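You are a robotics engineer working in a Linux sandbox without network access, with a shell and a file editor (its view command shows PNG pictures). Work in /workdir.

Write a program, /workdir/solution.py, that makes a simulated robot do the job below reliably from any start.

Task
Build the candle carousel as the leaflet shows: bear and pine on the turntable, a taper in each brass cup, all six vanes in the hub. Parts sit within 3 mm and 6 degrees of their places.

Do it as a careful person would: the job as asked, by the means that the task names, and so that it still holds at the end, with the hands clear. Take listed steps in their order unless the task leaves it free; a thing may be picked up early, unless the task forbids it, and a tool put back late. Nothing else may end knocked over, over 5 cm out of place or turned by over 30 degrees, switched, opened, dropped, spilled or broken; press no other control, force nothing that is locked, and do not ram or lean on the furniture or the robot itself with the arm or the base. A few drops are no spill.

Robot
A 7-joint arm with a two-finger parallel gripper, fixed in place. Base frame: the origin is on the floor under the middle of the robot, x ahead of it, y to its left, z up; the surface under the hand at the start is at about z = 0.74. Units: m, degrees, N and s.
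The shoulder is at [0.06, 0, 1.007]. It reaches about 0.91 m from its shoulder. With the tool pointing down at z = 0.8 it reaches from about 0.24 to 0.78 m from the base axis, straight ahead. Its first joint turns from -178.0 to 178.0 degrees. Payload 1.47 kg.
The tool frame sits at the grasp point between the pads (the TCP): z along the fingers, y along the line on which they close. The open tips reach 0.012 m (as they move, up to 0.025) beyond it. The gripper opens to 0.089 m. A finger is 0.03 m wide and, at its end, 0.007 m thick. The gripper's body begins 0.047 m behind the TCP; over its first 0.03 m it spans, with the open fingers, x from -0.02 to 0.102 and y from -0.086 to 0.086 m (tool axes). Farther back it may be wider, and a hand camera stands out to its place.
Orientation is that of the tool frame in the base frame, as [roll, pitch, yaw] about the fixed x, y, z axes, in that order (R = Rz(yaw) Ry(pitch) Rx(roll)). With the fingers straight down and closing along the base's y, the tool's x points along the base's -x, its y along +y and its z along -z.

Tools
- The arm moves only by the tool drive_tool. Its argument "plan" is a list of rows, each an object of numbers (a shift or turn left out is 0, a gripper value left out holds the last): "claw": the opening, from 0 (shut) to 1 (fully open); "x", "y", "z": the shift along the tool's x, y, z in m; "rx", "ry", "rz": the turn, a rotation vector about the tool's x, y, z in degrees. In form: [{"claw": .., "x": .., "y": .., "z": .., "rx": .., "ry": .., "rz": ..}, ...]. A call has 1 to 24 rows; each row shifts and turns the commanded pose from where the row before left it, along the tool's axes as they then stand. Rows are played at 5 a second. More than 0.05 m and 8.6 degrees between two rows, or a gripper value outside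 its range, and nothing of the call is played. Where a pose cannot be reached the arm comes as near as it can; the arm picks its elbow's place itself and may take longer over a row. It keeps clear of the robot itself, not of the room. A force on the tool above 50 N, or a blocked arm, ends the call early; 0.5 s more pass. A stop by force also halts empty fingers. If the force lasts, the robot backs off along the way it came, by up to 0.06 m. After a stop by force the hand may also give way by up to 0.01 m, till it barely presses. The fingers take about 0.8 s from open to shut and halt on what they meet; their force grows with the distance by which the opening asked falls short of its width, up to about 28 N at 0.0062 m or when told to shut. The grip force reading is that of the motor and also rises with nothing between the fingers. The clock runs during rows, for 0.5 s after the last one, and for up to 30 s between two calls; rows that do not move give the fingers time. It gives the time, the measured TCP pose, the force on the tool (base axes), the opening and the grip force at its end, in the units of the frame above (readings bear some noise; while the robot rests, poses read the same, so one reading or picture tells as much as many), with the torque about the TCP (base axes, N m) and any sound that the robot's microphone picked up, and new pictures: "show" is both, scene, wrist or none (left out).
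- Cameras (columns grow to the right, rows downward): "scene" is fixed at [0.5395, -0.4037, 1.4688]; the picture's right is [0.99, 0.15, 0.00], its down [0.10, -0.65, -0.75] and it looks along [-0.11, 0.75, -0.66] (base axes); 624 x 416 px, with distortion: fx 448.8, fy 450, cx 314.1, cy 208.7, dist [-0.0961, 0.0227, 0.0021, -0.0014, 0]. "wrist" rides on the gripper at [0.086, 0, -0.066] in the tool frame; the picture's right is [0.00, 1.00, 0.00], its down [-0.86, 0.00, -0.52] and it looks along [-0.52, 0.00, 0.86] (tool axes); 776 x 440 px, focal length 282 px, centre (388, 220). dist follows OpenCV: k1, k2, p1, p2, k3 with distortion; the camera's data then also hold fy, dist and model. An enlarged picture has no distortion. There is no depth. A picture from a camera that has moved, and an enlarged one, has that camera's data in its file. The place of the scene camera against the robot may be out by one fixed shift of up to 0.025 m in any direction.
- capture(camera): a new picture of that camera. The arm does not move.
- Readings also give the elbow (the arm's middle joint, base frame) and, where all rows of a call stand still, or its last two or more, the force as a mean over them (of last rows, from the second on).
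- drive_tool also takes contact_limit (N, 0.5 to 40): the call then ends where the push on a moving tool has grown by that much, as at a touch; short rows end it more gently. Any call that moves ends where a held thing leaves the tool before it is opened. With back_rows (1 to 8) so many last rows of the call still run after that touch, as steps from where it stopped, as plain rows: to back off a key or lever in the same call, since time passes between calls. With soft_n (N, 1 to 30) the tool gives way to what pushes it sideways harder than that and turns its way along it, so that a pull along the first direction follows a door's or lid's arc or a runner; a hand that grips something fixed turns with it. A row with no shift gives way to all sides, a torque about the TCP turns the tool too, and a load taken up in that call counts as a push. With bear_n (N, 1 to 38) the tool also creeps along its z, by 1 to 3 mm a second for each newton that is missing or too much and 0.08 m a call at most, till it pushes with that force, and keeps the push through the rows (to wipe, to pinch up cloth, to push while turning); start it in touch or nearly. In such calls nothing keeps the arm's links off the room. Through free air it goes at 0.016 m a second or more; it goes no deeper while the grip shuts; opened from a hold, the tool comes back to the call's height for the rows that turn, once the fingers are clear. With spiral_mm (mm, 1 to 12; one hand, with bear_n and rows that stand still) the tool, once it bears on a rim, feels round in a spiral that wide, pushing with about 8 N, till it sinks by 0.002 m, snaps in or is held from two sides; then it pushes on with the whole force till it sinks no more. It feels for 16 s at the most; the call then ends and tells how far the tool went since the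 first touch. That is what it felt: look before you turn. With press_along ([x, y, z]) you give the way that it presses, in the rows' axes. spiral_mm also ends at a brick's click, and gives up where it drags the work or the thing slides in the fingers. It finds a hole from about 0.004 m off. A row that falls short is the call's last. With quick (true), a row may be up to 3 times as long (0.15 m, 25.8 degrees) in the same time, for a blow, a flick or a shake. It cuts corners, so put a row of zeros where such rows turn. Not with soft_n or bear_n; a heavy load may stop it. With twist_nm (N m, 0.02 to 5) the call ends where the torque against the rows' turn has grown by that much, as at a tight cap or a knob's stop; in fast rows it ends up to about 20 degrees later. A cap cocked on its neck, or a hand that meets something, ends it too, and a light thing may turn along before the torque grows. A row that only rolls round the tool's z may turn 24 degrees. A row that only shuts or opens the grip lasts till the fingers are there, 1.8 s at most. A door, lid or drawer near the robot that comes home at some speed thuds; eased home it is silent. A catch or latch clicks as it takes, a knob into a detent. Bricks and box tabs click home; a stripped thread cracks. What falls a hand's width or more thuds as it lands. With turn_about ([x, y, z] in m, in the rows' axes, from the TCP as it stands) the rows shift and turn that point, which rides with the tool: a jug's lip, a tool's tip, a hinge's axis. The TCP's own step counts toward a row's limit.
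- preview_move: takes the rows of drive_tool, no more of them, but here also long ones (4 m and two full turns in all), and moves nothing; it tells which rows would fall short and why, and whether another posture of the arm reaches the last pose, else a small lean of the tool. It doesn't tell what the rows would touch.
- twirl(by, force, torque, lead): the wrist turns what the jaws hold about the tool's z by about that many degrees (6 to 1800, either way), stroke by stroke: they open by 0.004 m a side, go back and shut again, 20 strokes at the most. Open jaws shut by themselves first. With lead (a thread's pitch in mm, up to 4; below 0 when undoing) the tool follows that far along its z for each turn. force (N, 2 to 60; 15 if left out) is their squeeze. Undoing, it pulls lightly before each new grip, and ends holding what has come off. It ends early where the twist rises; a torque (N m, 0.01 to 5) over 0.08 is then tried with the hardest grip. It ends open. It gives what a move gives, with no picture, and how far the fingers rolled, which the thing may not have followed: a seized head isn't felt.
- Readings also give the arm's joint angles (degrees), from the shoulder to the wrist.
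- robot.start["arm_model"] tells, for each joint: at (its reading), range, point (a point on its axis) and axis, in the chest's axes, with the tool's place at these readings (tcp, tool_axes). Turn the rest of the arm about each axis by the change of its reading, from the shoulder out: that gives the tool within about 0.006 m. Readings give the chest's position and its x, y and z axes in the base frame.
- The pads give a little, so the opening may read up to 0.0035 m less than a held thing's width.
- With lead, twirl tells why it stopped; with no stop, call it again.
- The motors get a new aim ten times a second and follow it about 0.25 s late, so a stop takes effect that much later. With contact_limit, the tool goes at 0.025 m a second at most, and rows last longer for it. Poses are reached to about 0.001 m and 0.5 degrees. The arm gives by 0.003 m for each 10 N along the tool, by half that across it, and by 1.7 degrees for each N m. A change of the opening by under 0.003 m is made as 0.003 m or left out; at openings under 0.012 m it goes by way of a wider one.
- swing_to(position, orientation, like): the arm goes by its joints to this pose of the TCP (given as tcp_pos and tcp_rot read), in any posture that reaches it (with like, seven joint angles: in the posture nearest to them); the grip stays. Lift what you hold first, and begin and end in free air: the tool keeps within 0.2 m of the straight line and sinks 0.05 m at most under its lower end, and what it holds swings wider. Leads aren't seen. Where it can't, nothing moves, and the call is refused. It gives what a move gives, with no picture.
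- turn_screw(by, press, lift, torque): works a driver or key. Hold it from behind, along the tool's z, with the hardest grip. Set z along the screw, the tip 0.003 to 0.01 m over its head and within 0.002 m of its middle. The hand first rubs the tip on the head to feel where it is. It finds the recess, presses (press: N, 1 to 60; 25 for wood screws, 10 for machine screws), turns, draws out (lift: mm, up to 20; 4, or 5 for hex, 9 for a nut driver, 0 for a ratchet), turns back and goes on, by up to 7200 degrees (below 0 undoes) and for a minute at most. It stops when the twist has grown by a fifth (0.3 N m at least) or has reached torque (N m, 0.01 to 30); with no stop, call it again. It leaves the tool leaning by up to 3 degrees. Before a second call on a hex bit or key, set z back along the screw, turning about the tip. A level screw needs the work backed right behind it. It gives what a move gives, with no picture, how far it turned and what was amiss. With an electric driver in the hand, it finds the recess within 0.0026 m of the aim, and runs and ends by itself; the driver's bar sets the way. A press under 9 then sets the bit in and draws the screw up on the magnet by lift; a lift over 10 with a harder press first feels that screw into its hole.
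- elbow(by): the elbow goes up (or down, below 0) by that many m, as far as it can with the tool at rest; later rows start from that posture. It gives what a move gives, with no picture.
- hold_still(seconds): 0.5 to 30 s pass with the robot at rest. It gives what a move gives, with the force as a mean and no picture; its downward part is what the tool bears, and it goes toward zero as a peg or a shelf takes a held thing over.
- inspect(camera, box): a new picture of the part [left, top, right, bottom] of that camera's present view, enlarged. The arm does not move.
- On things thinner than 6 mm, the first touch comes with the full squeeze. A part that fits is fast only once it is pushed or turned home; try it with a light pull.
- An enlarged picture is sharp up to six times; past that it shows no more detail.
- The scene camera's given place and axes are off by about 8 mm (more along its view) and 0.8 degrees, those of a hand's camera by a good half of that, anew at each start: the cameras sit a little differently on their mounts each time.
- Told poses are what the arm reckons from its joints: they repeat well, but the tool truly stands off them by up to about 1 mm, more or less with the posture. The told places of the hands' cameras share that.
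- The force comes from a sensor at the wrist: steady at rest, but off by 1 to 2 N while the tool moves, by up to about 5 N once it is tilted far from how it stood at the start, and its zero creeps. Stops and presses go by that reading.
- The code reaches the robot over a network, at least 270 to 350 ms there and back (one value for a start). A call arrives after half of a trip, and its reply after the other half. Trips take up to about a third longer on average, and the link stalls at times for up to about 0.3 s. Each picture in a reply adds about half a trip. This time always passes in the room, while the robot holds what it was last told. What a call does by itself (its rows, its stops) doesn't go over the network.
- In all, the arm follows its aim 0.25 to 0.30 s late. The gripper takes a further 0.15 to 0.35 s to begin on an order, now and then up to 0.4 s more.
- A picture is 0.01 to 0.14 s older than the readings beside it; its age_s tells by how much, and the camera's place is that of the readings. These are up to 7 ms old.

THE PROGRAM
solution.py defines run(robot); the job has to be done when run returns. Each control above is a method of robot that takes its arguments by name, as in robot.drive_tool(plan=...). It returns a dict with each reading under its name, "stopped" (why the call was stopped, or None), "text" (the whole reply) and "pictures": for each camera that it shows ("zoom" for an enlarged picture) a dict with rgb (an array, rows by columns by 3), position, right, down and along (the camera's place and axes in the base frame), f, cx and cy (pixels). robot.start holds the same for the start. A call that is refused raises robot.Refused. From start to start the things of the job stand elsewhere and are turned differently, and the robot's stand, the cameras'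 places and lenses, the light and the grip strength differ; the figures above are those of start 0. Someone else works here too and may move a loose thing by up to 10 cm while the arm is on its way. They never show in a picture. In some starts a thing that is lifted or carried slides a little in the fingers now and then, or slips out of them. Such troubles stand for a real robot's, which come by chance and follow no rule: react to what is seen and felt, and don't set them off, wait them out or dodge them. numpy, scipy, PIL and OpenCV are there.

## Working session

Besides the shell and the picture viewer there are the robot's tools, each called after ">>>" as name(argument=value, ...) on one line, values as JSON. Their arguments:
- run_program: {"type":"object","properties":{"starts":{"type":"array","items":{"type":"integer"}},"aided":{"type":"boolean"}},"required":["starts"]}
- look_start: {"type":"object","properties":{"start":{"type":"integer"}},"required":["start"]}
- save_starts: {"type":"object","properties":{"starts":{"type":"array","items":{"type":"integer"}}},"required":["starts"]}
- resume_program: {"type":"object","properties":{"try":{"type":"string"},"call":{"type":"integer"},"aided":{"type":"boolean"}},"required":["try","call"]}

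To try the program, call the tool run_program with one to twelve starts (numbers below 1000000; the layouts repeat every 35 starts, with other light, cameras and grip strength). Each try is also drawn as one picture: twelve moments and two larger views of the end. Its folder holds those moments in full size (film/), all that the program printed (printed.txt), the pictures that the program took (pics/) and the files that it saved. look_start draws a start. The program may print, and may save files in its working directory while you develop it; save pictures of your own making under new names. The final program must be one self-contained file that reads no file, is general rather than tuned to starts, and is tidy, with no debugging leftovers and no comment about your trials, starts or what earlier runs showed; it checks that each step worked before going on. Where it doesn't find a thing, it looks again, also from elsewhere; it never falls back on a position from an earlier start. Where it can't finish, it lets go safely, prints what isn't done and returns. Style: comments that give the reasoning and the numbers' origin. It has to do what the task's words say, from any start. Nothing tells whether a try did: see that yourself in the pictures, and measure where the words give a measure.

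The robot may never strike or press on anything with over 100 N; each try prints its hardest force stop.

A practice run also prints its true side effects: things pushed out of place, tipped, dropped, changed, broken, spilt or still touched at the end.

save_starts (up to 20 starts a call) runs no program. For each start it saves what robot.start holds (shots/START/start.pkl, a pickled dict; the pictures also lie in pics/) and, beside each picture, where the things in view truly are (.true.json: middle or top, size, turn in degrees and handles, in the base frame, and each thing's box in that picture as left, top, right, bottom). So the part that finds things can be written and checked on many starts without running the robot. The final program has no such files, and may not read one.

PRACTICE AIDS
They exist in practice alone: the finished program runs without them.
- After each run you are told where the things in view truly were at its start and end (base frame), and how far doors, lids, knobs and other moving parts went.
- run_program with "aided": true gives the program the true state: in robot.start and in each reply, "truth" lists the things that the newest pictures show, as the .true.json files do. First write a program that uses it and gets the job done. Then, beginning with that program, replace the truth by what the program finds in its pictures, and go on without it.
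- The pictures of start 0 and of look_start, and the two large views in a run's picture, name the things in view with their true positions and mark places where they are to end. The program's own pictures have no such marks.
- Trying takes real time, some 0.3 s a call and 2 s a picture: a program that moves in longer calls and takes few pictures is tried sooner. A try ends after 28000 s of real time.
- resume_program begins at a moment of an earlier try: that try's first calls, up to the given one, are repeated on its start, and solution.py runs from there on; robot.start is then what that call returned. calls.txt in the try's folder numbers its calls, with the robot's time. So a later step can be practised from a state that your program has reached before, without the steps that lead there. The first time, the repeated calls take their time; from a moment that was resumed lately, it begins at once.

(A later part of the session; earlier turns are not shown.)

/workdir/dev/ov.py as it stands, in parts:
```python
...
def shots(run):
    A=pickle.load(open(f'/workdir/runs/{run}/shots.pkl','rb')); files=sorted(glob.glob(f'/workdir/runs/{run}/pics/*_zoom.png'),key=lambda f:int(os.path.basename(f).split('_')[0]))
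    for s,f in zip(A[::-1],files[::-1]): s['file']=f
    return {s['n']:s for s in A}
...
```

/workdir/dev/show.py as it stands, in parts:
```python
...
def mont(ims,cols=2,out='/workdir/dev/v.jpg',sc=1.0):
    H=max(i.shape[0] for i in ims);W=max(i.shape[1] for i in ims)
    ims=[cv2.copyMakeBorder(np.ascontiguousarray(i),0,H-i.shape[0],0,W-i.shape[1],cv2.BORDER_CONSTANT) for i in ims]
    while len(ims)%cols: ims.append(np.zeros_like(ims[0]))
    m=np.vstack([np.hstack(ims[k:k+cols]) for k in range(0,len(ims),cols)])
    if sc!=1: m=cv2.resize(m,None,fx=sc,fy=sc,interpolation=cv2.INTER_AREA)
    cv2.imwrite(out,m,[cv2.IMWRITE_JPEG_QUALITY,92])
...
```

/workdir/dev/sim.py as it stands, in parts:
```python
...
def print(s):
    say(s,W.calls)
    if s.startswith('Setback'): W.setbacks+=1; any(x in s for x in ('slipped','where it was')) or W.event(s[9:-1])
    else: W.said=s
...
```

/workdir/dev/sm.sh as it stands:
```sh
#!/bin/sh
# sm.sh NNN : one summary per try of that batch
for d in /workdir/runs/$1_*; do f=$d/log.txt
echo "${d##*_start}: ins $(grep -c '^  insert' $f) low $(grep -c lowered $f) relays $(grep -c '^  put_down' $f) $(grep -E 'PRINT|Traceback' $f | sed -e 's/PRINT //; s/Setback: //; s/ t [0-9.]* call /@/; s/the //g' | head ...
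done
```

>>> run_program(starts=[385,386,387,393,395,396,398,399,402,407,408,410])

```text
start 385: the program ran to its end; ended at 979 s after 529 calls; force stops 0; side effects: none; picture: runs/030_start385/film.png
truly, at the start (base frame, m): carousel base middle [0.341, 0.336, 0.779], turned -38.0 degrees; carousel turntable middle [-0.003, 0.664, 0.815], turned 71.0 degrees; fretwork bear middle [0.301, 0.696, 0.762], turned -132.0 degrees; fretwork pine middle [0.142, 0.605, 0.774], turned 31.0 degrees; beeswax taper middle [0.675, 0.023, 0.788], turned -30.0 degrees; beeswax taper middle [0.702, 0.071, 0.788], turned -30.0 degrees; beeswax taper middle [0.73, 0.119, 0.788], turned -30.0 degrees; vane hub middle [0.561, 0.213, 0.749], turned 51.0 degrees; carousel vane middle [0.05, 0.469, 0.747], turned -83.0 degrees; carousel vane middle [0.229, 0.596, 0.747], turned 32.0 degrees; carousel vane middle [0.188, 0.49, 0.763], turned 136.0 degrees; carousel vane middle [0.424, 0.055, 0.763], turned -40.0 degrees; carousel vane middle [0.466, 0.105, 0.763], turned -40.0 degrees; carousel vane middle [0.508, 0.155, 0.763], turned -40.0 degrees; vane holder middle [0.436, 0.13, 0.752], turned -40.0 degrees
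truly, at the end (base frame, m): carousel base middle [0.341, 0.336, 0.779], turned -38.0 degrees; carousel turntable middle [0.342, 0.336, 0.843], turned -41.0 degrees; fretwork bear middle [0.314, 0.365, 0.796], turned 50.0 degrees; fretwork pine middle [0.372, 0.31, 0.808], turned -132.0 degrees; beeswax taper middle [0.377, 0.249, 0.807], turned -37.0 degrees; beeswax taper middle [0.399, 0.411, 0.807], turned 83.0 degrees; beeswax taper middle [0.249, 0.349, 0.807], turned 114.0 degrees; vane hub middle [0.342, 0.336, 0.912], turned 19.0 degrees; carousel vane middle [0.396, 0.29, 0.921], turned -41.0 degrees; carousel vane middle [0.355, 0.406, 0.921], turned 79.0 degrees; carousel vane middle [0.275, 0.312, 0.921], turned -161.0 degrees; carousel vane middle [0.328, 0.266, 0.921], turned -101.0 degrees; carousel vane middle [0.409, 0.359, 0.921], turned 19.0 degrees; carousel vane middle [0.288, 0.382, 0.921], turned 139.0 degrees; vane holder middle [0.435, 0.129, 0.752], turned -40.0 degrees; carousel leaflet middle [0.627, 0.488, 0.873], turned -29.0 degrees
The carousel is built.

start 386: the program ran to its end; ended at 1113 s after 601 calls; force stops 0; side effects: none; picture: runs/030_start386/film.png
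truly, at the start (base frame, m): carousel base middle [0.392, 0.321, 0.779], turned -41.0 degrees; carousel turntable middle [0.061, 0.612, 0.815], turned 46.0 degrees; fretwork bear middle [0.254, 0.652, 0.762], turned 26.0 degrees; fretwork pine middle [0.109, 0.723, 0.774], turned -123.0 degrees; beeswax taper middle [0.603, -0.023, 0.788], turned -59.0 degrees; beeswax taper middle [0.65, 0.005, 0.788], turned -59.0 degrees; beeswax taper middle [0.697, 0.034, 0.788], turned -59.0 degrees; vane hub middle [0.621, 0.343, 0.749], turned 137.0 degrees; carousel vane middle [0.132, 0.457, 0.747], turned 153.0 degrees; carousel vane middle [0.346, 0.573, 0.747], turned -35.0 degrees; carousel vane middle [0.277, 0.508, 0.763], turned 134.0 degrees; carousel vane middle [0.507, 0.086, 0.763], turned -53.0 degrees; carousel vane middle [0.559, 0.125, 0.763], turned -53.0 degrees; carousel vane middle [0.612, 0.163, 0.763], turned -53.0 degrees; vane holder middle [0.258, 0.434, 0.752], turned 134.0 degrees
truly, at the end (base frame, m): carousel base middle [0.315, 0.306, 0.771], turned -54.0 degrees; carousel turntable middle [0.061, 0.612, 0.815], turned 46.0 degrees; fretwork bear middle [0.254, 0.652, 0.762], turned 26.0 degrees; fretwork pine middle [0.109, 0.723, 0.774], turned -123.0 degrees; beeswax taper middle [0.603, -0.023, 0.788], turned -59.0 degrees; beeswax taper middle [0.65, 0.005, 0.788], turned -59.0 degrees; beeswax taper middle [0.697, 0.034, 0.788], turned -59.0 degrees; vane hub middle [0.647, 0.345, 0.749], turned 138.0 degrees; carousel vane middle [0.132, 0.457, 0.747], turned 153.0 degrees; carousel vane middle [0.346, 0.573, 0.747], turned -35.0 degrees; carousel vane middle [0.278, 0.514, 0.763], turned 129.0 degrees; carousel vane middle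 [0.516, 0.074, 0.763], turned -53.0 degrees; carousel vane middle [0.567, 0.114, 0.763], turned -53.0 degrees; carousel vane middle [0.619, 0.153, 0.763], turned -53.0 degrees; vane holder middle [0.253, 0.442, 0.752], turned 129.0 degrees
Not built in: turntable, bear, pine, taper, hub, vane.

start 387: the program ran to its end; ended at 1072 s after 539 calls; force stops 0; side effects: none; picture: runs/030_start387/film.png
truly, at the start (base frame, m): carousel base middle [0.349, 0.347, 0.779], turned 136.0 degrees; carousel turntable middle [-0.055, 0.593, 0.815], turned 108.0 degrees; fretwork bear middle [0.067, 0.647, 0.762], turned 85.0 degrees; fretwork pine middle [0.155, 0.727, 0.774], turned 68.0 degrees; beeswax taper middle [0.546, -0.021, 0.788], turned -47.0 degrees; beeswax taper middle [0.586, 0.017, 0.788], turned -47.0 degrees; beeswax taper middle [0.626, 0.055, 0.788], turned -47.0 degrees; vane hub middle [0.77, 0.023, 0.749], turned -143.0 degrees; carousel vane middle [0.095, 0.426, 0.763], turned 137.0 degrees; carousel vane middle [0.204, 0.628, 0.747], turned 107.0 degrees; carousel vane middle [0.184, 0.521, 0.763], turned 137.0 degrees; carousel vane middle [0.557, 0.099, 0.747], turned 39.0 degrees; carousel vane middle [0.446, 0.121, 0.749], turned 38.0 degrees; carousel vane middle [0.544, 0.28, 0.747], turned 82.0 degrees; vane holder middle [0.168, 0.446, 0.752], turned 137.0 degrees
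truly, at the end (base frame, m): carousel base middle [0.349, 0.347, 0.779], turned 136.0 degrees; carousel turntable middle [0.349, 0.346, 0.843], turned 137.0 degrees; fretwork bear middle [0.375, 0.317, 0.796], turned -134.0 degrees; fretwork pine middle [0.32, 0.373, 0.808], turned -130.0 degrees; beeswax taper middle [0.283, 0.28, 0.807], turned -123.0 degrees; beeswax taper middle [0.441, 0.323, 0.807], turned -122.0 degrees; beeswax taper middle [0.324, 0.437, 0.807], turned 118.0 degrees; vane hub middle [0.349, 0.346, 0.912], turned 24.0 degrees; carousel vane middle [0.414, 0.375, 0.921], turned 24.0 degrees; carousel vane middle [0.406, 0.304, 0.921], turned -36.0 degrees; carousel vane middle [0.292, 0.388, 0.921], turned 144.0 degrees; carousel vane middle [0.357, 0.417, 0.921], turned 84.0 degrees; carousel vane middle [0.284, 0.317, 0.921], turned -156.0 degrees; carousel vane middle [0.341, 0.276, 0.921], turned -96.0 degrees; vane holder middle [0.168, 0.446, 0.752], turned 137.0 degrees
The carousel is built.

start 393: the program ran to its end; ended at 1061 s after 535 calls; force stops 0; side effects: none; picture: runs/030_start393/film.png
truly, at the start (base frame, m): carousel base middle [0.39, 0.315, 0.779], turned -47.0 degrees; carousel turntable middle [0.015, 0.571, 0.815], turned 60.0 degrees; fretwork bear middle [0.214, 0.686, 0.762], turned 50.0 degrees; fretwork pine middle [0.3, 0.641, 0.774], turned -139.0 degrees; beeswax taper middle [0.646, -0.033, 0.788], turned -58.0 degrees; beeswax taper middle [0.693, -0.003, 0.788], turned -58.0 degrees; vane hub middle [0.686, 0.158, 0.749], turned -88.0 degrees; carousel vane middle [0.137, 0.439, 0.747], turned 2.0 degrees; carousel vane middle [0.325, 0.591, 0.747], turned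 38.0 degrees; carousel vane middle [0.261, 0.502, 0.763], turned 135.0 degrees; carousel vane middle [0.651, 0.263, 0.747], turned 30.0 degrees; carousel vane middle [0.537, 0.119, 0.763], turned -42.0 degrees; carousel vane middle [0.549, 0.413, 0.747], turned -51.0 degrees; vane holder middle [0.508, 0.145, 0.752], turned -42.0 degrees; vane holder middle [0.243, 0.428, 0.752], turned 135.0 degrees; carousel leaflet middle [0.626, 0.564, 0.873], turned -51.0 degrees
truly, at the end (base frame, m): carousel base middle [0.39, 0.315, 0.779], turned -47.0 degrees; carousel turntable middle [0.39, 0.315, 0.843], turned 136.0 degrees; fretwork bear middle [0.416, 0.285, 0.796], turned -135.0 degrees; fretwork pine middle [0.361, 0.342, 0.808], turned 45.0 degrees; beeswax taper middle [0.459, 0.379, 0.807], turned -164.0 degrees; beeswax taper middle [0.301, 0.342, 0.807], turned -46.0 degrees; beeswax taper middle [0.41, 0.223, 0.807], turned 42.0 degrees; vane hub middle [0.389, 0.315, 0.912], turned -48.0 degrees; carousel vane middle [0.412, 0.382, 0.921], turned 72.0 degrees; carousel vane middle [0.459, 0.33, 0.921], turned 12.0 degrees; carousel vane middle [0.437, 0.262, 0.921], turned -48.0 degrees; carousel vane middle [0.367, 0.247, 0.921], turned -108.0 degrees; carousel vane middle [0.32, 0.3, 0.921], turned -168.0 degrees; carousel vane middle [0.342, 0.368, 0.921], turned 132.0 degrees; vane holder middle [0.243, 0.428, 0.752], turned 135.0 degrees; vane holder middle [0.507, 0.145, 0.752], turned -42.0 degrees
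The carousel is built.

start 395: the program ran to its end; ended at 1396 s after 712 calls; force stops 0; side effects: none; picture: runs/030_start395/film.png
truly, at the start (base frame, m): carousel base middle [0.41, 0.339, 0.779], turned -43.0 degrees; carousel turntable middle [0.118, 0.583, 0.815], turned -45.0 degrees; fretwork bear middle [0.32, 0.682, 0.762], turned 164.0 degrees; fretwork pine middle [0.21, 0.632, 0.774], turned -113.0 degrees; beeswax taper middle [0.698, -0.016, 0.788], turned -44.0 degrees; beeswax taper middle [0.736, 0.024, 0.788], turned -44.0 degrees; beeswax taper middle [0.775, 0.063, 0.788], turned -44.0 degrees; vane hub middle [0.714, 0.166, 0.749], turned -178.0 degrees; carousel vane middle [0.182, 0.436, 0.763], turned 143.0 degrees; carousel vane middle [0.221, 0.488, 0.763], turned 143.0 degrees; carousel vane middle [0.5, 0.54, 0.747], turned -17.0 degrees; carousel vane middle [0.588, 0.422, 0.747], turned 128.0 degrees; carousel vane middle [0.585, 0.119, 0.747], turned 10.0 degrees; carousel vane middle [0.812, 0.343, 0.747], turned -55.0 degrees; vane holder middle [0.534, 0.208, 0.752], turned -45.0 degrees; candle block middle [0.736, 0.024, 0.751], turned 46.0 degrees
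truly, at the end (base frame, m): carousel base middle [0.41, 0.339, 0.779], turned -43.0 degrees; carousel turntable middle [0.411, 0.338, 0.843], turned -52.0 degrees; fretwork bear middle [0.432, 0.305, 0.796], turned -142.0 degrees; fretwork pine middle [0.387, 0.37, 0.808], turned -141.0 degrees; beeswax taper middle [0.319, 0.36, 0.807], turned 149.0 degrees; beeswax taper middle [0.475, 0.407, 0.807], turned 150.0 degrees; beeswax taper middle [0.439, 0.249, 0.807], turned -176.0 degrees; vane hub middle [0.411, 0.338, 0.912], turned -168.0 degrees; carousel vane middle [0.389, 0.271, 0.921], turned -109.0 degrees; carousel vane middle [0.364, 0.391, 0.921], turned 132.0 degrees; carousel vane middle [0.342, 0.324, 0.921], turned -168.0 degrees; carousel vane middle [0.434, 0.406, 0.921], turned 71.0 degrees; carousel vane middle [0.481, 0.352, 0.921], turned 12.0 degrees; carousel vane middle [0.458, 0.285, 0.921], turned -48.0 degrees; vane holder middle [0.252, 0.463, 0.752], turned 144.0 degrees; vane holder middle [0.534, 0.208, 0.752], turned -45.0 degrees
The carousel is built.

start 396: the program ran to its end; ended at 1290 s after 620 calls; force stops 0; side effects: none; picture: runs/030_start396/film.png
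truly, at the start (base frame, m): carousel base middle [0.396, 0.255, 0.779], turned -45.0 degrees; carousel turntable middle [0.028, 0.53, 0.815], turned -29.0 degrees; fretwork bear middle [0.164, 0.587, 0.762], turned 174.0 degrees; fretwork pine middle [0.188, 0.51, 0.774], turned -53.0 degrees; beeswax taper middle [0.671, -0.163, 0.788], turned -21.0 degrees; beeswax taper middle [0.69, -0.111, 0.788], turned -21.0 degrees; beeswax taper middle [0.71, -0.06, 0.788], turned -21.0 degrees; vane hub middle [0.57, 0.05, 0.749], turned -51.0 degrees; carousel vane middle [0.317, 0.682, 0.747], turned 125.0 degrees; carousel vane middle [0.365, 0.469, 0.747], turned -172.0 degrees; carousel vane middle [0.252, 0.437, 0.763], turned 125.0 degrees; carousel vane middle [0.426, 0.017, 0.746], turned 0.0 degrees; carousel vane middle [0.72, 0.099, 0.747], turned -70.0 degrees; carousel vane middle [0.639, 0.212, 0.747], turned -79.0 degrees; vane holder middle [0.499, 0.102, 0.752], turned -45.0 degrees; vane holder middle [0.222, 0.367, 0.752], turned 125.0 degrees
truly, at the end (base frame, m): carousel base middle [0.396, 0.255, 0.779], turned -45.0 degrees; carousel turntable middle [0.396, 0.255, 0.843], turned -52.0 degrees; fretwork bear middle [0.417, 0.222, 0.796], turned -143.0 degrees; fretwork pine middle [0.371, 0.286, 0.808], turned -142.0 degrees; beeswax taper middle [0.305, 0.28, 0.807], turned -66.0 degrees; beeswax taper middle [0.42, 0.165, 0.807], turned 144.0 degrees; beeswax taper middle [0.462, 0.321, 0.807], turned -7.0 degrees; vane hub middle [0.396, 0.255, 0.912], turned 67.0 degrees; carousel vane middle [0.353, 0.311, 0.921], turned 127.0 degrees; carousel vane middle [0.439, 0.199, 0.921], turned -53.0 degrees; carousel vane middle [0.368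, 0.19, 0.921], turned -113.0 degrees; carousel vane middle [0.423, 0.32, 0.921], turned 67.0 degrees; carousel vane middle [0.325, 0.246, 0.921], turned -173.0 degrees; carousel vane middle [0.466, 0.264, 0.921], turned 7.0 degrees; vane holder middle [0.222, 0.366, 0.752], turned 125.0 degrees; vane holder middle [0.499, 0.102, 0.752], turned -45.0 degrees
The carousel is built.

start 398: the program ran to its end; ended at 1115 s after 573 calls; force stops 0; side effects: none; picture: runs/030_start398/film.png
truly, at the start (base frame, m): carousel base middle [0.415, 0.329, 0.779], turned -48.0 degrees; carousel turntable middle [0.073, 0.635, 0.815], turned 141.0 degrees; fretwork bear middle [0.24, 0.766, 0.762], turned -159.0 degrees; fretwork pine middle [0.174, 0.566, 0.774], turned 157.0 degrees; beeswax taper middle [0.611, -0.045, 0.788], turned -36.0 degrees; beeswax taper middle [0.644, 0.0, 0.788], turned -36.0 degrees; beeswax taper middle [0.677, 0.044, 0.788], turned -36.0 degrees; vane hub middle [0.511, 0.03, 0.749], turned -166.0 degrees; carousel vane middle [0.186, 0.412, 0.763], turned 133.0 degrees; carousel vane middle [0.234, 0.456, 0.763], turned 133.0 degrees; carousel vane middle [0.328, 0.576, 0.747], turned 156.0 degrees; carousel vane middle [0.694, 0.235, 0.747], turned -46.0 degrees; carousel vane middle [0.527, 0.145, 0.763], turned -45.0 degrees; carousel vane middle [0.646, 0.166, 0.747], turned -60.0 degrees; vane holder middle [0.499, 0.173, 0.752], turned -45.0 degrees; candle block middle [0.644, 0.0, 0.751], turned 54.0 degrees
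truly, at the end (base frame, m): carousel base middle [0.415, 0.329, 0.779], turned -48.0 degrees; carousel turntable middle [0.415, 0.329, 0.843], turned 138.0 degrees; fretwork bear middle [0.388, 0.358, 0.796], turned 48.0 degrees; fretwork pine middle [0.444, 0.302, 0.808], turned 48.0 degrees; beeswax taper middle [0.326, 0.357, 0.807], turned 127.0 degrees; beeswax taper middle [0.434, 0.238, 0.807], turned 156.0 degrees; beeswax taper middle [0.484, 0.392, 0.807], turned -143.0 degrees; vane hub middle [0.415, 0.329, 0.912], turned 131.0 degrees; carousel vane middle [0.392, 0.262, 0.921], turned -109.0 degrees; carousel vane middle [0.438, 0.397, 0.921], turned 71.0 degrees; carousel vane middle [0.368, 0.382, 0.921], turned 131.0 degrees; carousel vane middle [0.345, 0.315, 0.921], turned -169.0 degrees; carousel vane middle [0.485, 0.343, 0.921], turned 11.0 degrees; carousel vane middle [0.462, 0.276, 0.921], turned -49.0 degrees; vane holder middle [0.499, 0.173, 0.752], turned -45.0 degrees; vane holder middle [0.262, 0.426, 0.752], turned 133.0 degrees
The carousel is built.

start 399: the program ran to its end; ended at 1368 s after 667 calls; force stops 0; side effects: none; picture: runs/030_start399/film.png
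truly, at the start (base frame, m): carousel base middle [0.383, 0.222, 0.779], turned -43.0 degrees; carousel turntable middle [0.16, 0.679, 0.815], turned 26.0 degrees; fretwork bear middle [0.377, 0.569, 0.762], turned -130.0 degrees; fretwork pine middle [0.445, 0.438, 0.774], turned -29.0 degrees; beeswax taper middle [0.617, -0.119, 0.788], turned -53.0 degrees; beeswax taper middle [0.661, -0.086, 0.788], turned -53.0 degrees; beeswax taper middle [0.705, -0.053, 0.788], turned -53.0 degrees; vane hub middle [0.769, 0.045, 0.749], turned -134.0 degrees; carousel vane middle [0.101, 0.419, 0.747], turned -105.0 degrees; carousel vane middle [0.278, 0.565, 0.747], turned -113.0 degrees; carousel vane middle [0.274, 0.407, 0.763], turned 129.0 degrees; carousel vane middle [0.67, 0.127, 0.747], turned 51.0 degrees; carousel vane middle [0.537, 0.06, 0.763], turned -48.0 degrees; carousel vane middle [0.552, -0.054, 0.747], turned 41.0 degrees; vane holder middle [0.51, 0.09, 0.752], turned -48.0 degrees; candle block middle [0.661, -0.086, 0.751], turned 37.0 degrees
truly, at the end (base frame, m): carousel base middle [0.383, 0.222, 0.779], turned -43.0 degrees; carousel turntable middle [0.383, 0.222, 0.843], turned -53.0 degrees; fretwork bear middle [0.362, 0.256, 0.796], turned 36.0 degrees; fretwork pine middle [0.406, 0.19, 0.808], turned 36.0 degrees; beeswax taper middle [0.291, 0.243, 0.807], turned 25.0 degrees; beeswax taper middle [0.409, 0.132, 0.807], turned -67.0 degrees; beeswax taper middle [0.446, 0.29, 0.807], turned 89.0 degrees; vane hub middle [0.382, 0.222, 0.912], turned 123.0 degrees; carousel vane middle [0.351, 0.158, 0.921], turned -117.0 degrees; carousel vane middle [0.421, 0.162, 0.921], turned -57.0 degrees; carousel vane middle [0.343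, 0.281, 0.921], turned 123.0 degrees; carousel vane middle [0.312, 0.218, 0.921], turned -177.0 degrees; carousel vane middle [0.453, 0.226, 0.921], turned 3.0 degrees; carousel vane middle [0.414, 0.285, 0.921], turned 63.0 degrees; vane holder middle [0.248, 0.336, 0.752], turned 129.0 degrees; vane holder middle [0.51, 0.09, 0.752], turned -48.0 degrees
The carousel is built.

start 402: the program ran to its end; ended at 1270 s after 639 calls; force stops 0; side effects: none; picture: runs/030_start402/film.png
truly, at the start (base frame, m): carousel base middle [0.319, 0.388, 0.779], turned -46.0 degrees; carousel turntable middle [-0.012, 0.601, 0.815], turned -46.0 degrees; fretwork bear middle [0.062, 0.784, 0.762], turned 122.0 degrees; fretwork pine middle [0.269, 0.628, 0.774], turned -89.0 degrees; beeswax taper middle [0.529, -0.033, 0.788], turned -13.0 degrees; beeswax taper middle [0.542, 0.021, 0.788], turned -13.0 degrees; beeswax taper middle [0.555, 0.074, 0.788], turned -13.0 degrees; vane hub middle [0.64, 0.264, 0.749], turned -138.0 degrees; carousel vane middle [0.044, 0.452, 0.763], turned 121.0 degrees; carousel vane middle [0.173, 0.513, 0.75], turned 163.0 degrees; carousel vane middle [-0.062, 0.747, 0.747], turned -171.0 degrees; carousel vane middle [0.407, 0.116, 0.747], turned 76.0 degrees; carousel vane middle [0.506, 0.305, 0.747], turned -9.0 degrees; carousel vane middle [0.446, 0.21, 0.763], turned -45.0 degrees; vane holder middle [0.372, 0.192, 0.752], turned -45.0 degrees; candle block middle [0.542, 0.021, 0.751], turned 77.0 degrees
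truly, at the end (base frame, m): carousel base middle [0.272, 0.351, 0.779], turned -45.0 degrees; carousel turntable middle [0.273, 0.351, 0.843], turned -32.0 degrees; fretwork bear middle [0.304, 0.327, 0.796], turned -124.0 degrees; fretwork pine middle [0.239, 0.372, 0.808], turned 59.0 degrees; beeswax taper middle [0.297, 0.26, 0.807], turned 1.0 degrees; beeswax taper middle [0.182, 0.375, 0.807], turned 32.0 degrees; beeswax taper middle [0.339, 0.418, 0.807], turned 91.0 degrees; vane hub middle [0.273, 0.35, 0.912], turned -32.0 degrees; carousel vane middle [0.275, 0.421, 0.921], turned 88.0 degrees; carousel vane middle [0.271, 0.28, 0.921], turned -92.0 degrees; carousel vane middle [0.21, 0.317, 0.921], turned -152.0 degrees; carousel vane middle [0.333, 0.313, 0.921], turned -32.0 degrees; carousel vane middle [0.335, 0.384, 0.921], turned 28.0 degrees; carousel vane middle [0.213, 0.388, 0.921], turned 148.0 degrees; vane holder middle [0.372, 0.191, 0.752], turned -45.0 degrees; carousel leaflet middle [0.505, 0.606, 0.873], turned -44.0 degrees
The carousel is built.

start 407: the program ran to its end; ended at 1146 s after 584 calls; force stops 0; side effects: none; picture: runs/030_start407/film.png
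truly, at the start (base frame, m): carousel base middle [0.412, 0.257, 0.779], turned -46.0 degrees; carousel turntable middle [0.189, 0.583, 0.815], turned -39.0 degrees; fretwork bear middle [0.283, 0.683, 0.762], turned 166.0 degrees; fretwork pine middle [0.394, 0.625, 0.774], turned -12.0 degrees; beeswax taper middle [0.754, -0.059, 0.788], turned -14.0 degrees; beeswax taper middle [0.768, -0.006, 0.788], turned -14.0 degrees; beeswax taper middle [0.782, 0.047, 0.788], turned -14.0 degrees; vane hub middle [0.622, 0.016, 0.749], turned 141.0 degrees; carousel vane middle [0.228, 0.361, 0.752], turned 38.0 degrees; carousel vane middle [0.316, 0.465, 0.748], turned -17.0 degrees; carousel vane middle [0.496, 0.459, 0.747], turned -54.0 degrees; carousel vane middle [0.516, 0.064, 0.763], turned -45.0 degrees; carousel vane middle [0.562, 0.11, 0.763], turned -45.0 degrees; carousel vane middle [0.695, 0.232, 0.747], turned 17.0 degrees; vane holder middle [0.534, 0.138, 0.752], turned -45.0 degrees; candle block middle [0.768, -0.006, 0.751], turned 76.0 degrees
truly, at the end (base frame, m): carousel base middle [0.412, 0.257, 0.779], turned -47.0 degrees; carousel turntable middle [0.412, 0.257, 0.843], turned -54.0 degrees; fretwork bear middle [0.432, 0.223, 0.796], turned -144.0 degrees; fretwork pine middle [0.389, 0.289, 0.808], turned -143.0 degrees; beeswax taper middle [0.434, 0.165, 0.807], turned -64.0 degrees; beeswax taper middle [0.322, 0.284, 0.807], turned 34.0 degrees; beeswax taper middle [0.48, 0.323, 0.807], turned -120.0 degrees; vane hub middle [0.413, 0.257, 0.912], turned -53.0 degrees; carousel vane middle [0.342, 0.247, 0.921], turned -173.0 degrees; carousel vane middle [0.386, 0.191, 0.921], turned -113.0 degrees; carousel vane middle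 [0.369, 0.313, 0.921], turned 127.0 degrees; carousel vane middle [0.456, 0.2, 0.921], turned -53.0 degrees; carousel vane middle [0.483, 0.265, 0.921], turned 7.0 degrees; carousel vane middle [0.44, 0.322, 0.921], turned 67.0 degrees; vane holder middle [0.283, 0.375, 0.752], turned 132.0 degrees; vane holder middle [0.534, 0.138, 0.752], turned -45.0 degrees
The carousel is built.

start 408: the program ran to its end; ended at 1163 s after 555 calls; force stops 0; side effects: none; picture: runs/030_start408/film.png
truly, at the start (base frame, m): carousel base middle [0.431, 0.291, 0.779], turned -139.0 degrees; carousel turntable middle [0.066, 0.639, 0.815], turned -106.0 degrees; fretwork bear middle [0.229, 0.676, 0.762], turned 103.0 degrees; fretwork pine middle [0.335, 0.637, 0.774], turned 8.0 degrees; beeswax taper middle [0.652, -0.033, 0.788], turned -44.0 degrees; beeswax taper middle [0.691, 0.006, 0.788], turned -44.0 degrees; beeswax taper middle [0.729, 0.046, 0.788], turned -44.0 degrees; vane hub middle [0.794, -0.055, 0.749], turned 82.0 degrees; carousel vane middle [0.229, 0.371, 0.75], turned -82.0 degrees; carousel vane middle [0.154, 0.496, 0.747], turned -163.0 degrees; carousel vane middle [0.412, 0.554, 0.747], turned -79.0 degrees; carousel vane middle [0.539, 0.1, 0.757], turned 76.0 degrees; carousel vane middle [0.627, 0.342, 0.747], turned -49.0 degrees; carousel vane middle [0.525, 0.471, 0.747], turned -41.0 degrees; vane holder middle [0.314, 0.428, 0.752], turned 135.0 degrees
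truly, at the end (base frame, m): carousel base middle [0.431, 0.291, 0.779], turned -139.0 degrees; carousel turntable middle [0.431, 0.29, 0.843], turned -48.0 degrees; fretwork bear middle [0.455, 0.259, 0.796], turned -140.0 degrees; fretwork pine middle [0.404, 0.32, 0.808], turned -136.0 degrees; beeswax taper middle [0.462, 0.38, 0.807], turned 28.0 degrees; beeswax taper middle [0.492, 0.219, 0.807], turned 151.0 degrees; beeswax taper middle [0.339, 0.273, 0.807], turned 173.0 degrees; vane hub middle [0.431, 0.291, 0.912], turned 130.0 degrees; carousel vane middle [0.406, 0.224, 0.921], turned -110.0 degrees; carousel vane middle [0.501, 0.303, 0.921], turned 10.0 degrees; carousel vane middle [0.477, 0.236, 0.921], turned -50.0 degrees; carousel vane middle [0.386, 0.345, 0.921], turned 130.0 degrees; carousel vane middle [0.361, 0.278, 0.921], turned -170.0 degrees; carousel vane middle [0.455, 0.357, 0.921], turned 70.0 degrees; vane holder middle [0.314, 0.428, 0.752], turned 135.0 degrees; vane holder middle [0.569, 0.178, 0.752], turned -45.0 degrees
The carousel is built.

start 410: the program ran to its end; ended at 1350 s after 654 calls; force stops 0; side effects: none; picture: runs/030_start410/film.png
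truly, at the start (base frame, m): carousel base middle [0.376, 0.309, 0.779], turned -45.0 degrees; carousel turntable middle [0.072, 0.719, 0.815], turned -62.0 degrees; fretwork bear middle [0.407, 0.502, 0.762], turned -114.0 degrees; fretwork pine middle [0.171, 0.607, 0.774], turned 157.0 degrees; beeswax taper middle [0.642, 0.084, 0.788], turned -60.0 degrees; beeswax taper middle [0.689, 0.111, 0.788], turned -60.0 degrees; beeswax taper middle [0.737, 0.138, 0.788], turned -60.0 degrees; vane hub middle [0.569, -0.046, 0.749], turned -159.0 degrees; carousel vane middle [0.155, 0.413, 0.747], turned -151.0 degrees; carousel vane middle [0.288, 0.556, 0.747], turned 46.0 degrees; carousel vane middle [0.059, 0.507, 0.747], turned -136.0 degrees; carousel vane middle [0.439, 0.071, 0.763], turned -45.0 degrees; carousel vane middle [0.609, 0.221, 0.747], turned -33.0 degrees; carousel vane middle [0.505, 0.132, 0.751], turned -175.0 degrees; vane holder middle [0.208, 0.393, 0.752], turned 135.0 degrees; vane holder middle [0.457, 0.145, 0.752], turned -45.0 degrees
truly, at the end (base frame, m): carousel base middle [0.376, 0.309, 0.779], turned -45.0 degrees; carousel turntable middle [0.376, 0.308, 0.843], turned 136.0 degrees; fretwork bear middle [0.401, 0.278, 0.796], turned -135.0 degrees; fretwork pine middle [0.348, 0.337, 0.808], turned 47.0 degrees; beeswax taper middle [0.399, 0.218, 0.807], turned 105.0 degrees; beeswax taper middle [0.285, 0.334, 0.807], turned 69.0 degrees; beeswax taper middle [0.443, 0.375, 0.807], turned 74.0 degrees; vane hub middle [0.377, 0.308, 0.912], turned -167.0 degrees; carousel vane middle [0.356, 0.24, 0.921], turned -107.0 degrees; carousel vane middle [0.397, 0.376, 0.921], turned 73.0 degrees; carousel vane middle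 [0.446, 0.325, 0.921], turned 13.0 degrees; carousel vane middle [0.425, 0.257, 0.921], turned -47.0 degrees; carousel vane middle [0.328, 0.36, 0.921], turned 133.0 degrees; carousel vane middle [0.307, 0.292, 0.921], turned -167.0 degrees; vane holder middle [0.208, 0.393, 0.752], turned 135.0 degrees; carousel leaflet middle [0.574, 0.576, 0.873], turned -48.0 degrees
The carousel is built.
```

```bash
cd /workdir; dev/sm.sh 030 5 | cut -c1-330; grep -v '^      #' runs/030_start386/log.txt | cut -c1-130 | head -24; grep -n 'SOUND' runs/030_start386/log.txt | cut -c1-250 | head
```

```text
385: ins 13 low 13 relays 0 The carousel is built.@529;
386: ins 0 low 0 relays 0 base did not stand still while camera was measured against it.@43;pictures of base do not agree.@74;pictures of base do not agree.@105;pictures of base do not agree.@138;pictures of base do not agree.@169;
387: ins 13 low 13 relays 1 The carousel is built.@539;
393: ins 13 low 13 relays 1 The carousel is built.@535;
395: ins 13 low 13 relays 4 a turntable is no longer where it was.@49;fingers did not shut on vane.@621;The carousel is built.@712;
396: ins 13 low 13 relays 4 The carousel is built.@620;
398: ins 13 low 14 relays 2 The carousel is built.@573;
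399: ins 13 low 13 relays 0 vane slipped out of fingers.@384;vane is not where it was.@442;The carousel is built.@667;
402: ins 13 low 15 relays 2 base did not stand still while camera was measured against it.@44;The carousel is built.@639;
407: ins 13 low 14 relays 2 The carousel is built.@584;
408: ins 13 low 13 relays 2 The carousel is built.@555;
410: ins 13 low 13 relays 1 fingers did not shut on vane.@581;The carousel is built.@654;
SURVEY t 5.2
    search leaflet effort0 +1 2s ['[617.1, 613.0, 740.0] [0.0, 0.0, -36.0]']
  calibrated [3.3, 1.6, 0.4] [-0.3, -0.1, -0.0] 
    search leaflet effort0 +1 2s ['[617.1, 604.0, 740.0] [0.0, 0.0, -36.0]']
    search turntable effort0 +1 5s ['[60.7, 611.5, 740.2] [0.0, 0.0, 44.1]']
    search hub effort0 +1 1s ['[620.8, 342.5, 740.1] [-0.0, 0.0, 77.4]']
    search taper effort0 +3 2s ['[697.1, 32.9, 746.4] [0.1, -0.3, 0.4]', '[649.6, 4.3, 746.1] [-0.1, 0.0, 1.7]', '[601.9, -23.3, 7
    search vane holder effort0 +1 3s ['[257.8, 433.8, 740.0] [0.0, -0.0, 134.2]']
    search vane holder effort0 +1 3s ['[535.6, 155.7, 740.1] [0.0, 0.0, -53.3]']
    search candle block effort0 +1 1s ['[649.8, 4.8, 740.3] [-0.0, -0.0, 31.1]']
    search bear effort0 +1 2s ['[250.0, 649.7, 740.0] [0.0, 0.0, 25.6]']
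    search pine effort0 +1 1s ['[108.1, 722.0, 740.0] [0.0, 0.0, 55.6]']
    search vane effort0 +6 2s ['[580.5, 204.3, 764.8] [-0.3, 4.8, -53.5]', '[476.2, 126.8, 764.8] [0.3, 4.8, -53.5]', '[302.4, 600
PRINT Setback: the base did not stand still while the camera was measured against it. t 99.2 call 43
SURVEY t 103.1
    refit base s0.19 seen3.9/10 moved [ 0.3 -0.5  0. ] 0.2deg   1.9s
PRINT Setback: the pictures of the base do not agree. t 152.9 call 74
SURVEY t 159.0
PRINT Setback: the pictures of the base do not agree. t 210.2 call 105
SURVEY t 216.7
PRINT Setback: the pictures of the base do not agree. t 267.5 call 138
SURVEY t 274.1
PRINT Setback: the pictures of the base do not agree. t 323.4 call 169
SURVEY t 329.1
```

View /workdir/runs/030_start386/film.png

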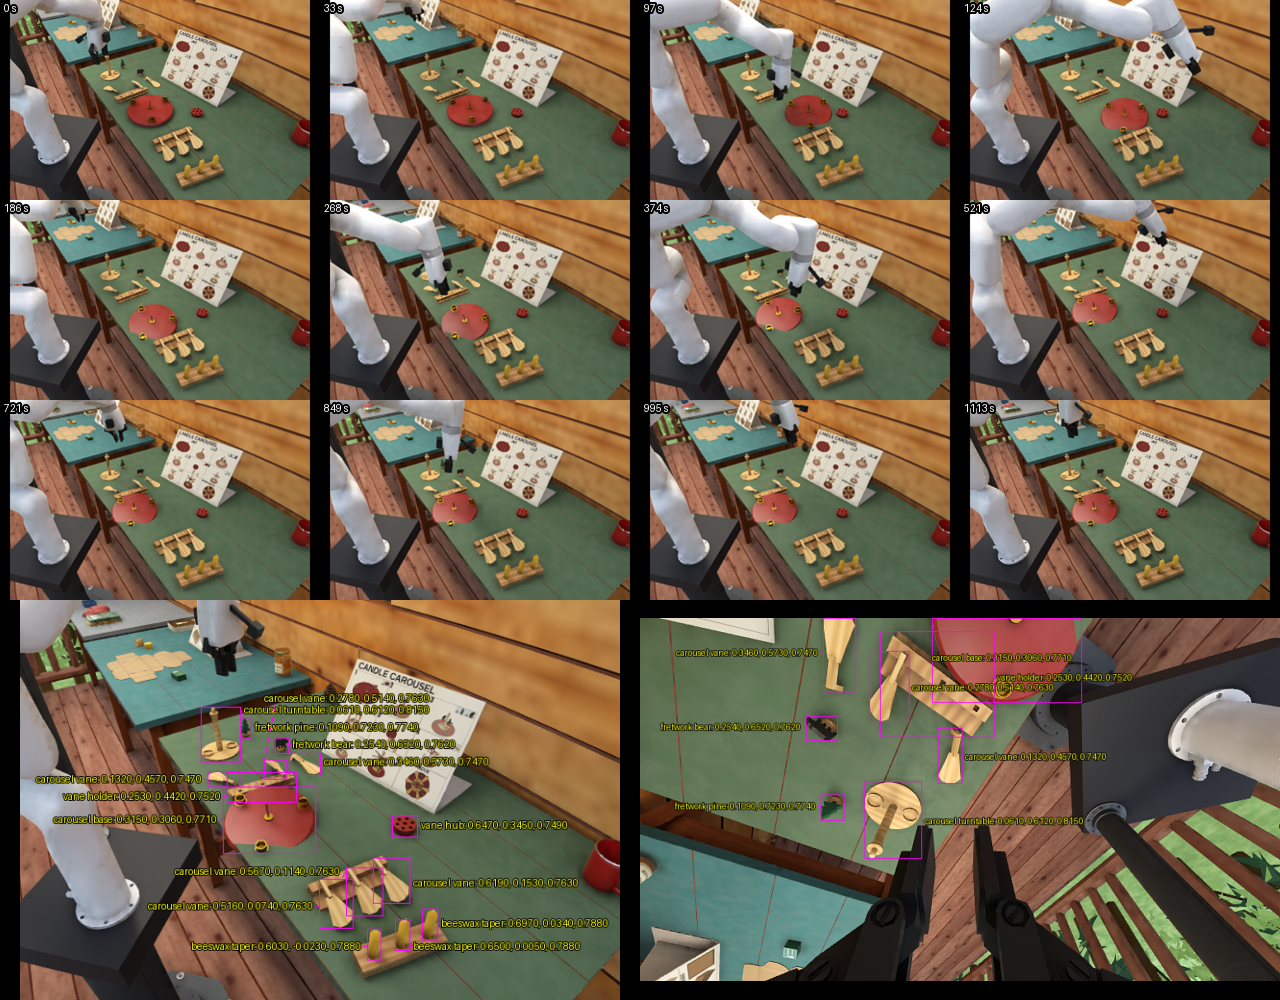

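```bash
cd /workdir && grep -E '^      #(2[5-9]|3[0-9]|4[0-6]) ' runs/030_start386/log.txt | sed -e 's/  */ /g' -e 's/, /,/g' | cut -c1-125; grep -E '^      #[0-9]+ (swing|drive)' runs/030_start386/log.txt | sed -e 's/.* n[0-9]* \[[^,]*, [^,]*, \([0-9.]*\)\].*/\1/' | sort -n | head -3; dev/py - <<'EOF'
from ov import *
A=shots('030_start386'); ns=[n for n in sorted(A) if 30<n<75]; print(ns)
ims=[cv2.resize(cv2.imread(A[n]['file']),None,fx=.66,fy=.66,interpolation=cv2.INTER_AREA) for n in ns[:5]+ns[-4:]]
mont(ims,3,'v.jpg')
EOF
```

```text
 #25 inspect [159,0,618,260]
 #26 swing t47.4 n0 [0.5115,0.3222,0.9512] [-180.0,10.1,-75.6] w0.0204 F[-0.6,0.1,-0.2] q[32,15,0,102,11,60,102] ''
 #27 inspect [267,0,769,285]
 #28 swing t51.2 n0 [0.3831,0.3457,0.9536] [179.9,2.8,14.4] w0.0204 F[-0.1,0.1,-0.4] q[35,3,12,115,1,64,32] ''
 #29 swing t53.7 n0 [0.2757,0.3256,0.9518] [179.9,10.1,104.3] w0.0204 F[0.3,0.1,-0.3] q[55,-8,6,128,-7,68,-41] ''
 #30 inspect [256,0,776,295]
 #31 swing t57.5 n0 [0.3912,0.2067,0.9517] [-179.9,9.9,-165.8] w0.0204 F[0.6,0.2,-0.2] q[34,-21,0,143,-5,49,-158] ''
 #32 inspect [266,0,768,285]
 #33 swing t84.7 n0 [0.4427,0.3331,0.8727] [-179.9,10.0,-165.8] w0.0204 F[0.1,-0.4,-0.4] q[44,9,-1,126,-8,37,-146] ''
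 #34 swing t86.7 n0 [0.443,0.3335,0.8514] [-179.9,9.9,-165.8] w0.0204 F[0.3,-0.4,-0.3] q[44,11,-1,127,-8,34,-146] ''
 #35 inspect [40,0,718,385]
 #36 swing t88.6 n0 [0.4423,0.3332,0.9219] [-179.9,10.0,-165.8] w0.0204 F[-0.5,-0.6,-0.2] q[43,4,0,122,-7,45,-147] ''
 #37 swing t91.1 n0 [0.3994,0.3076,0.9186] [179.9,2.8,118.8] w0.0204 F[0.0,-0.1,0.3] q[43,1,0,124,-3,56,-74] ''
 #38 swing t93.7 n0 [0.3521,0.283,0.9213] [180.0,9.7,44.1] w0.0204 F[0.1,-0.3,-0.2] q[43,-2,1,125,0,66,0] ''
 #39 swing t95.0 n0 [0.3519,0.2827,0.8521] [-180.0,10.1,44.2] w0.0204 F[-0.1,0.0,0.4] q[42,5,2,130,0,55,0] ''
 #40 inspect [39,0,721,387]
 #41 swing t96.7 n0 [0.3516,0.2823,0.8716] [-180.0,10.0,44.2] w0.0204 F[-0.1,-0.1,-0.2] q[42,3,2,129,0,58,0] ''
 #42 swing t99.2 n0 [0.3293,0.2622,0.896] [-179.9,10.1,-45.9] w0.0204 F[0.2,-0.1,0.0] q[36,-12,3,142,14,51,76] ''
 #43 inspect [0,0,531,301]
 #44 swing t101.8 n0 [0.3818,0.3142,1.1] [180.0,-0.2,-31.9] w0.0204 F[-0.3,-0.4,-0.3] q[37,-5,7,101,0,84,76] ''
 #45 drive t103.1 n2 [0.3814,0.3141,1.0995] [179.9,-0.2,-31.9] w0.0204 F[0.0,-0.2,-0.3] q[37,-5,7,101,0,84,76] ''
 #46 swing t105.7 n0 [0.077,0.503,1.1033] [-180.0,-14.8,88.3] w0.0204 F[0.1,-0.1,-0.2] q[82,-7,6,107,1,65,-1] ''
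0.8514
0.8521
0.8716
[32, 35, 40, 43, 47, 49, 51, 53, 55, 57, 59, 61, 63, 65, 67, 69, 72, 74]
```

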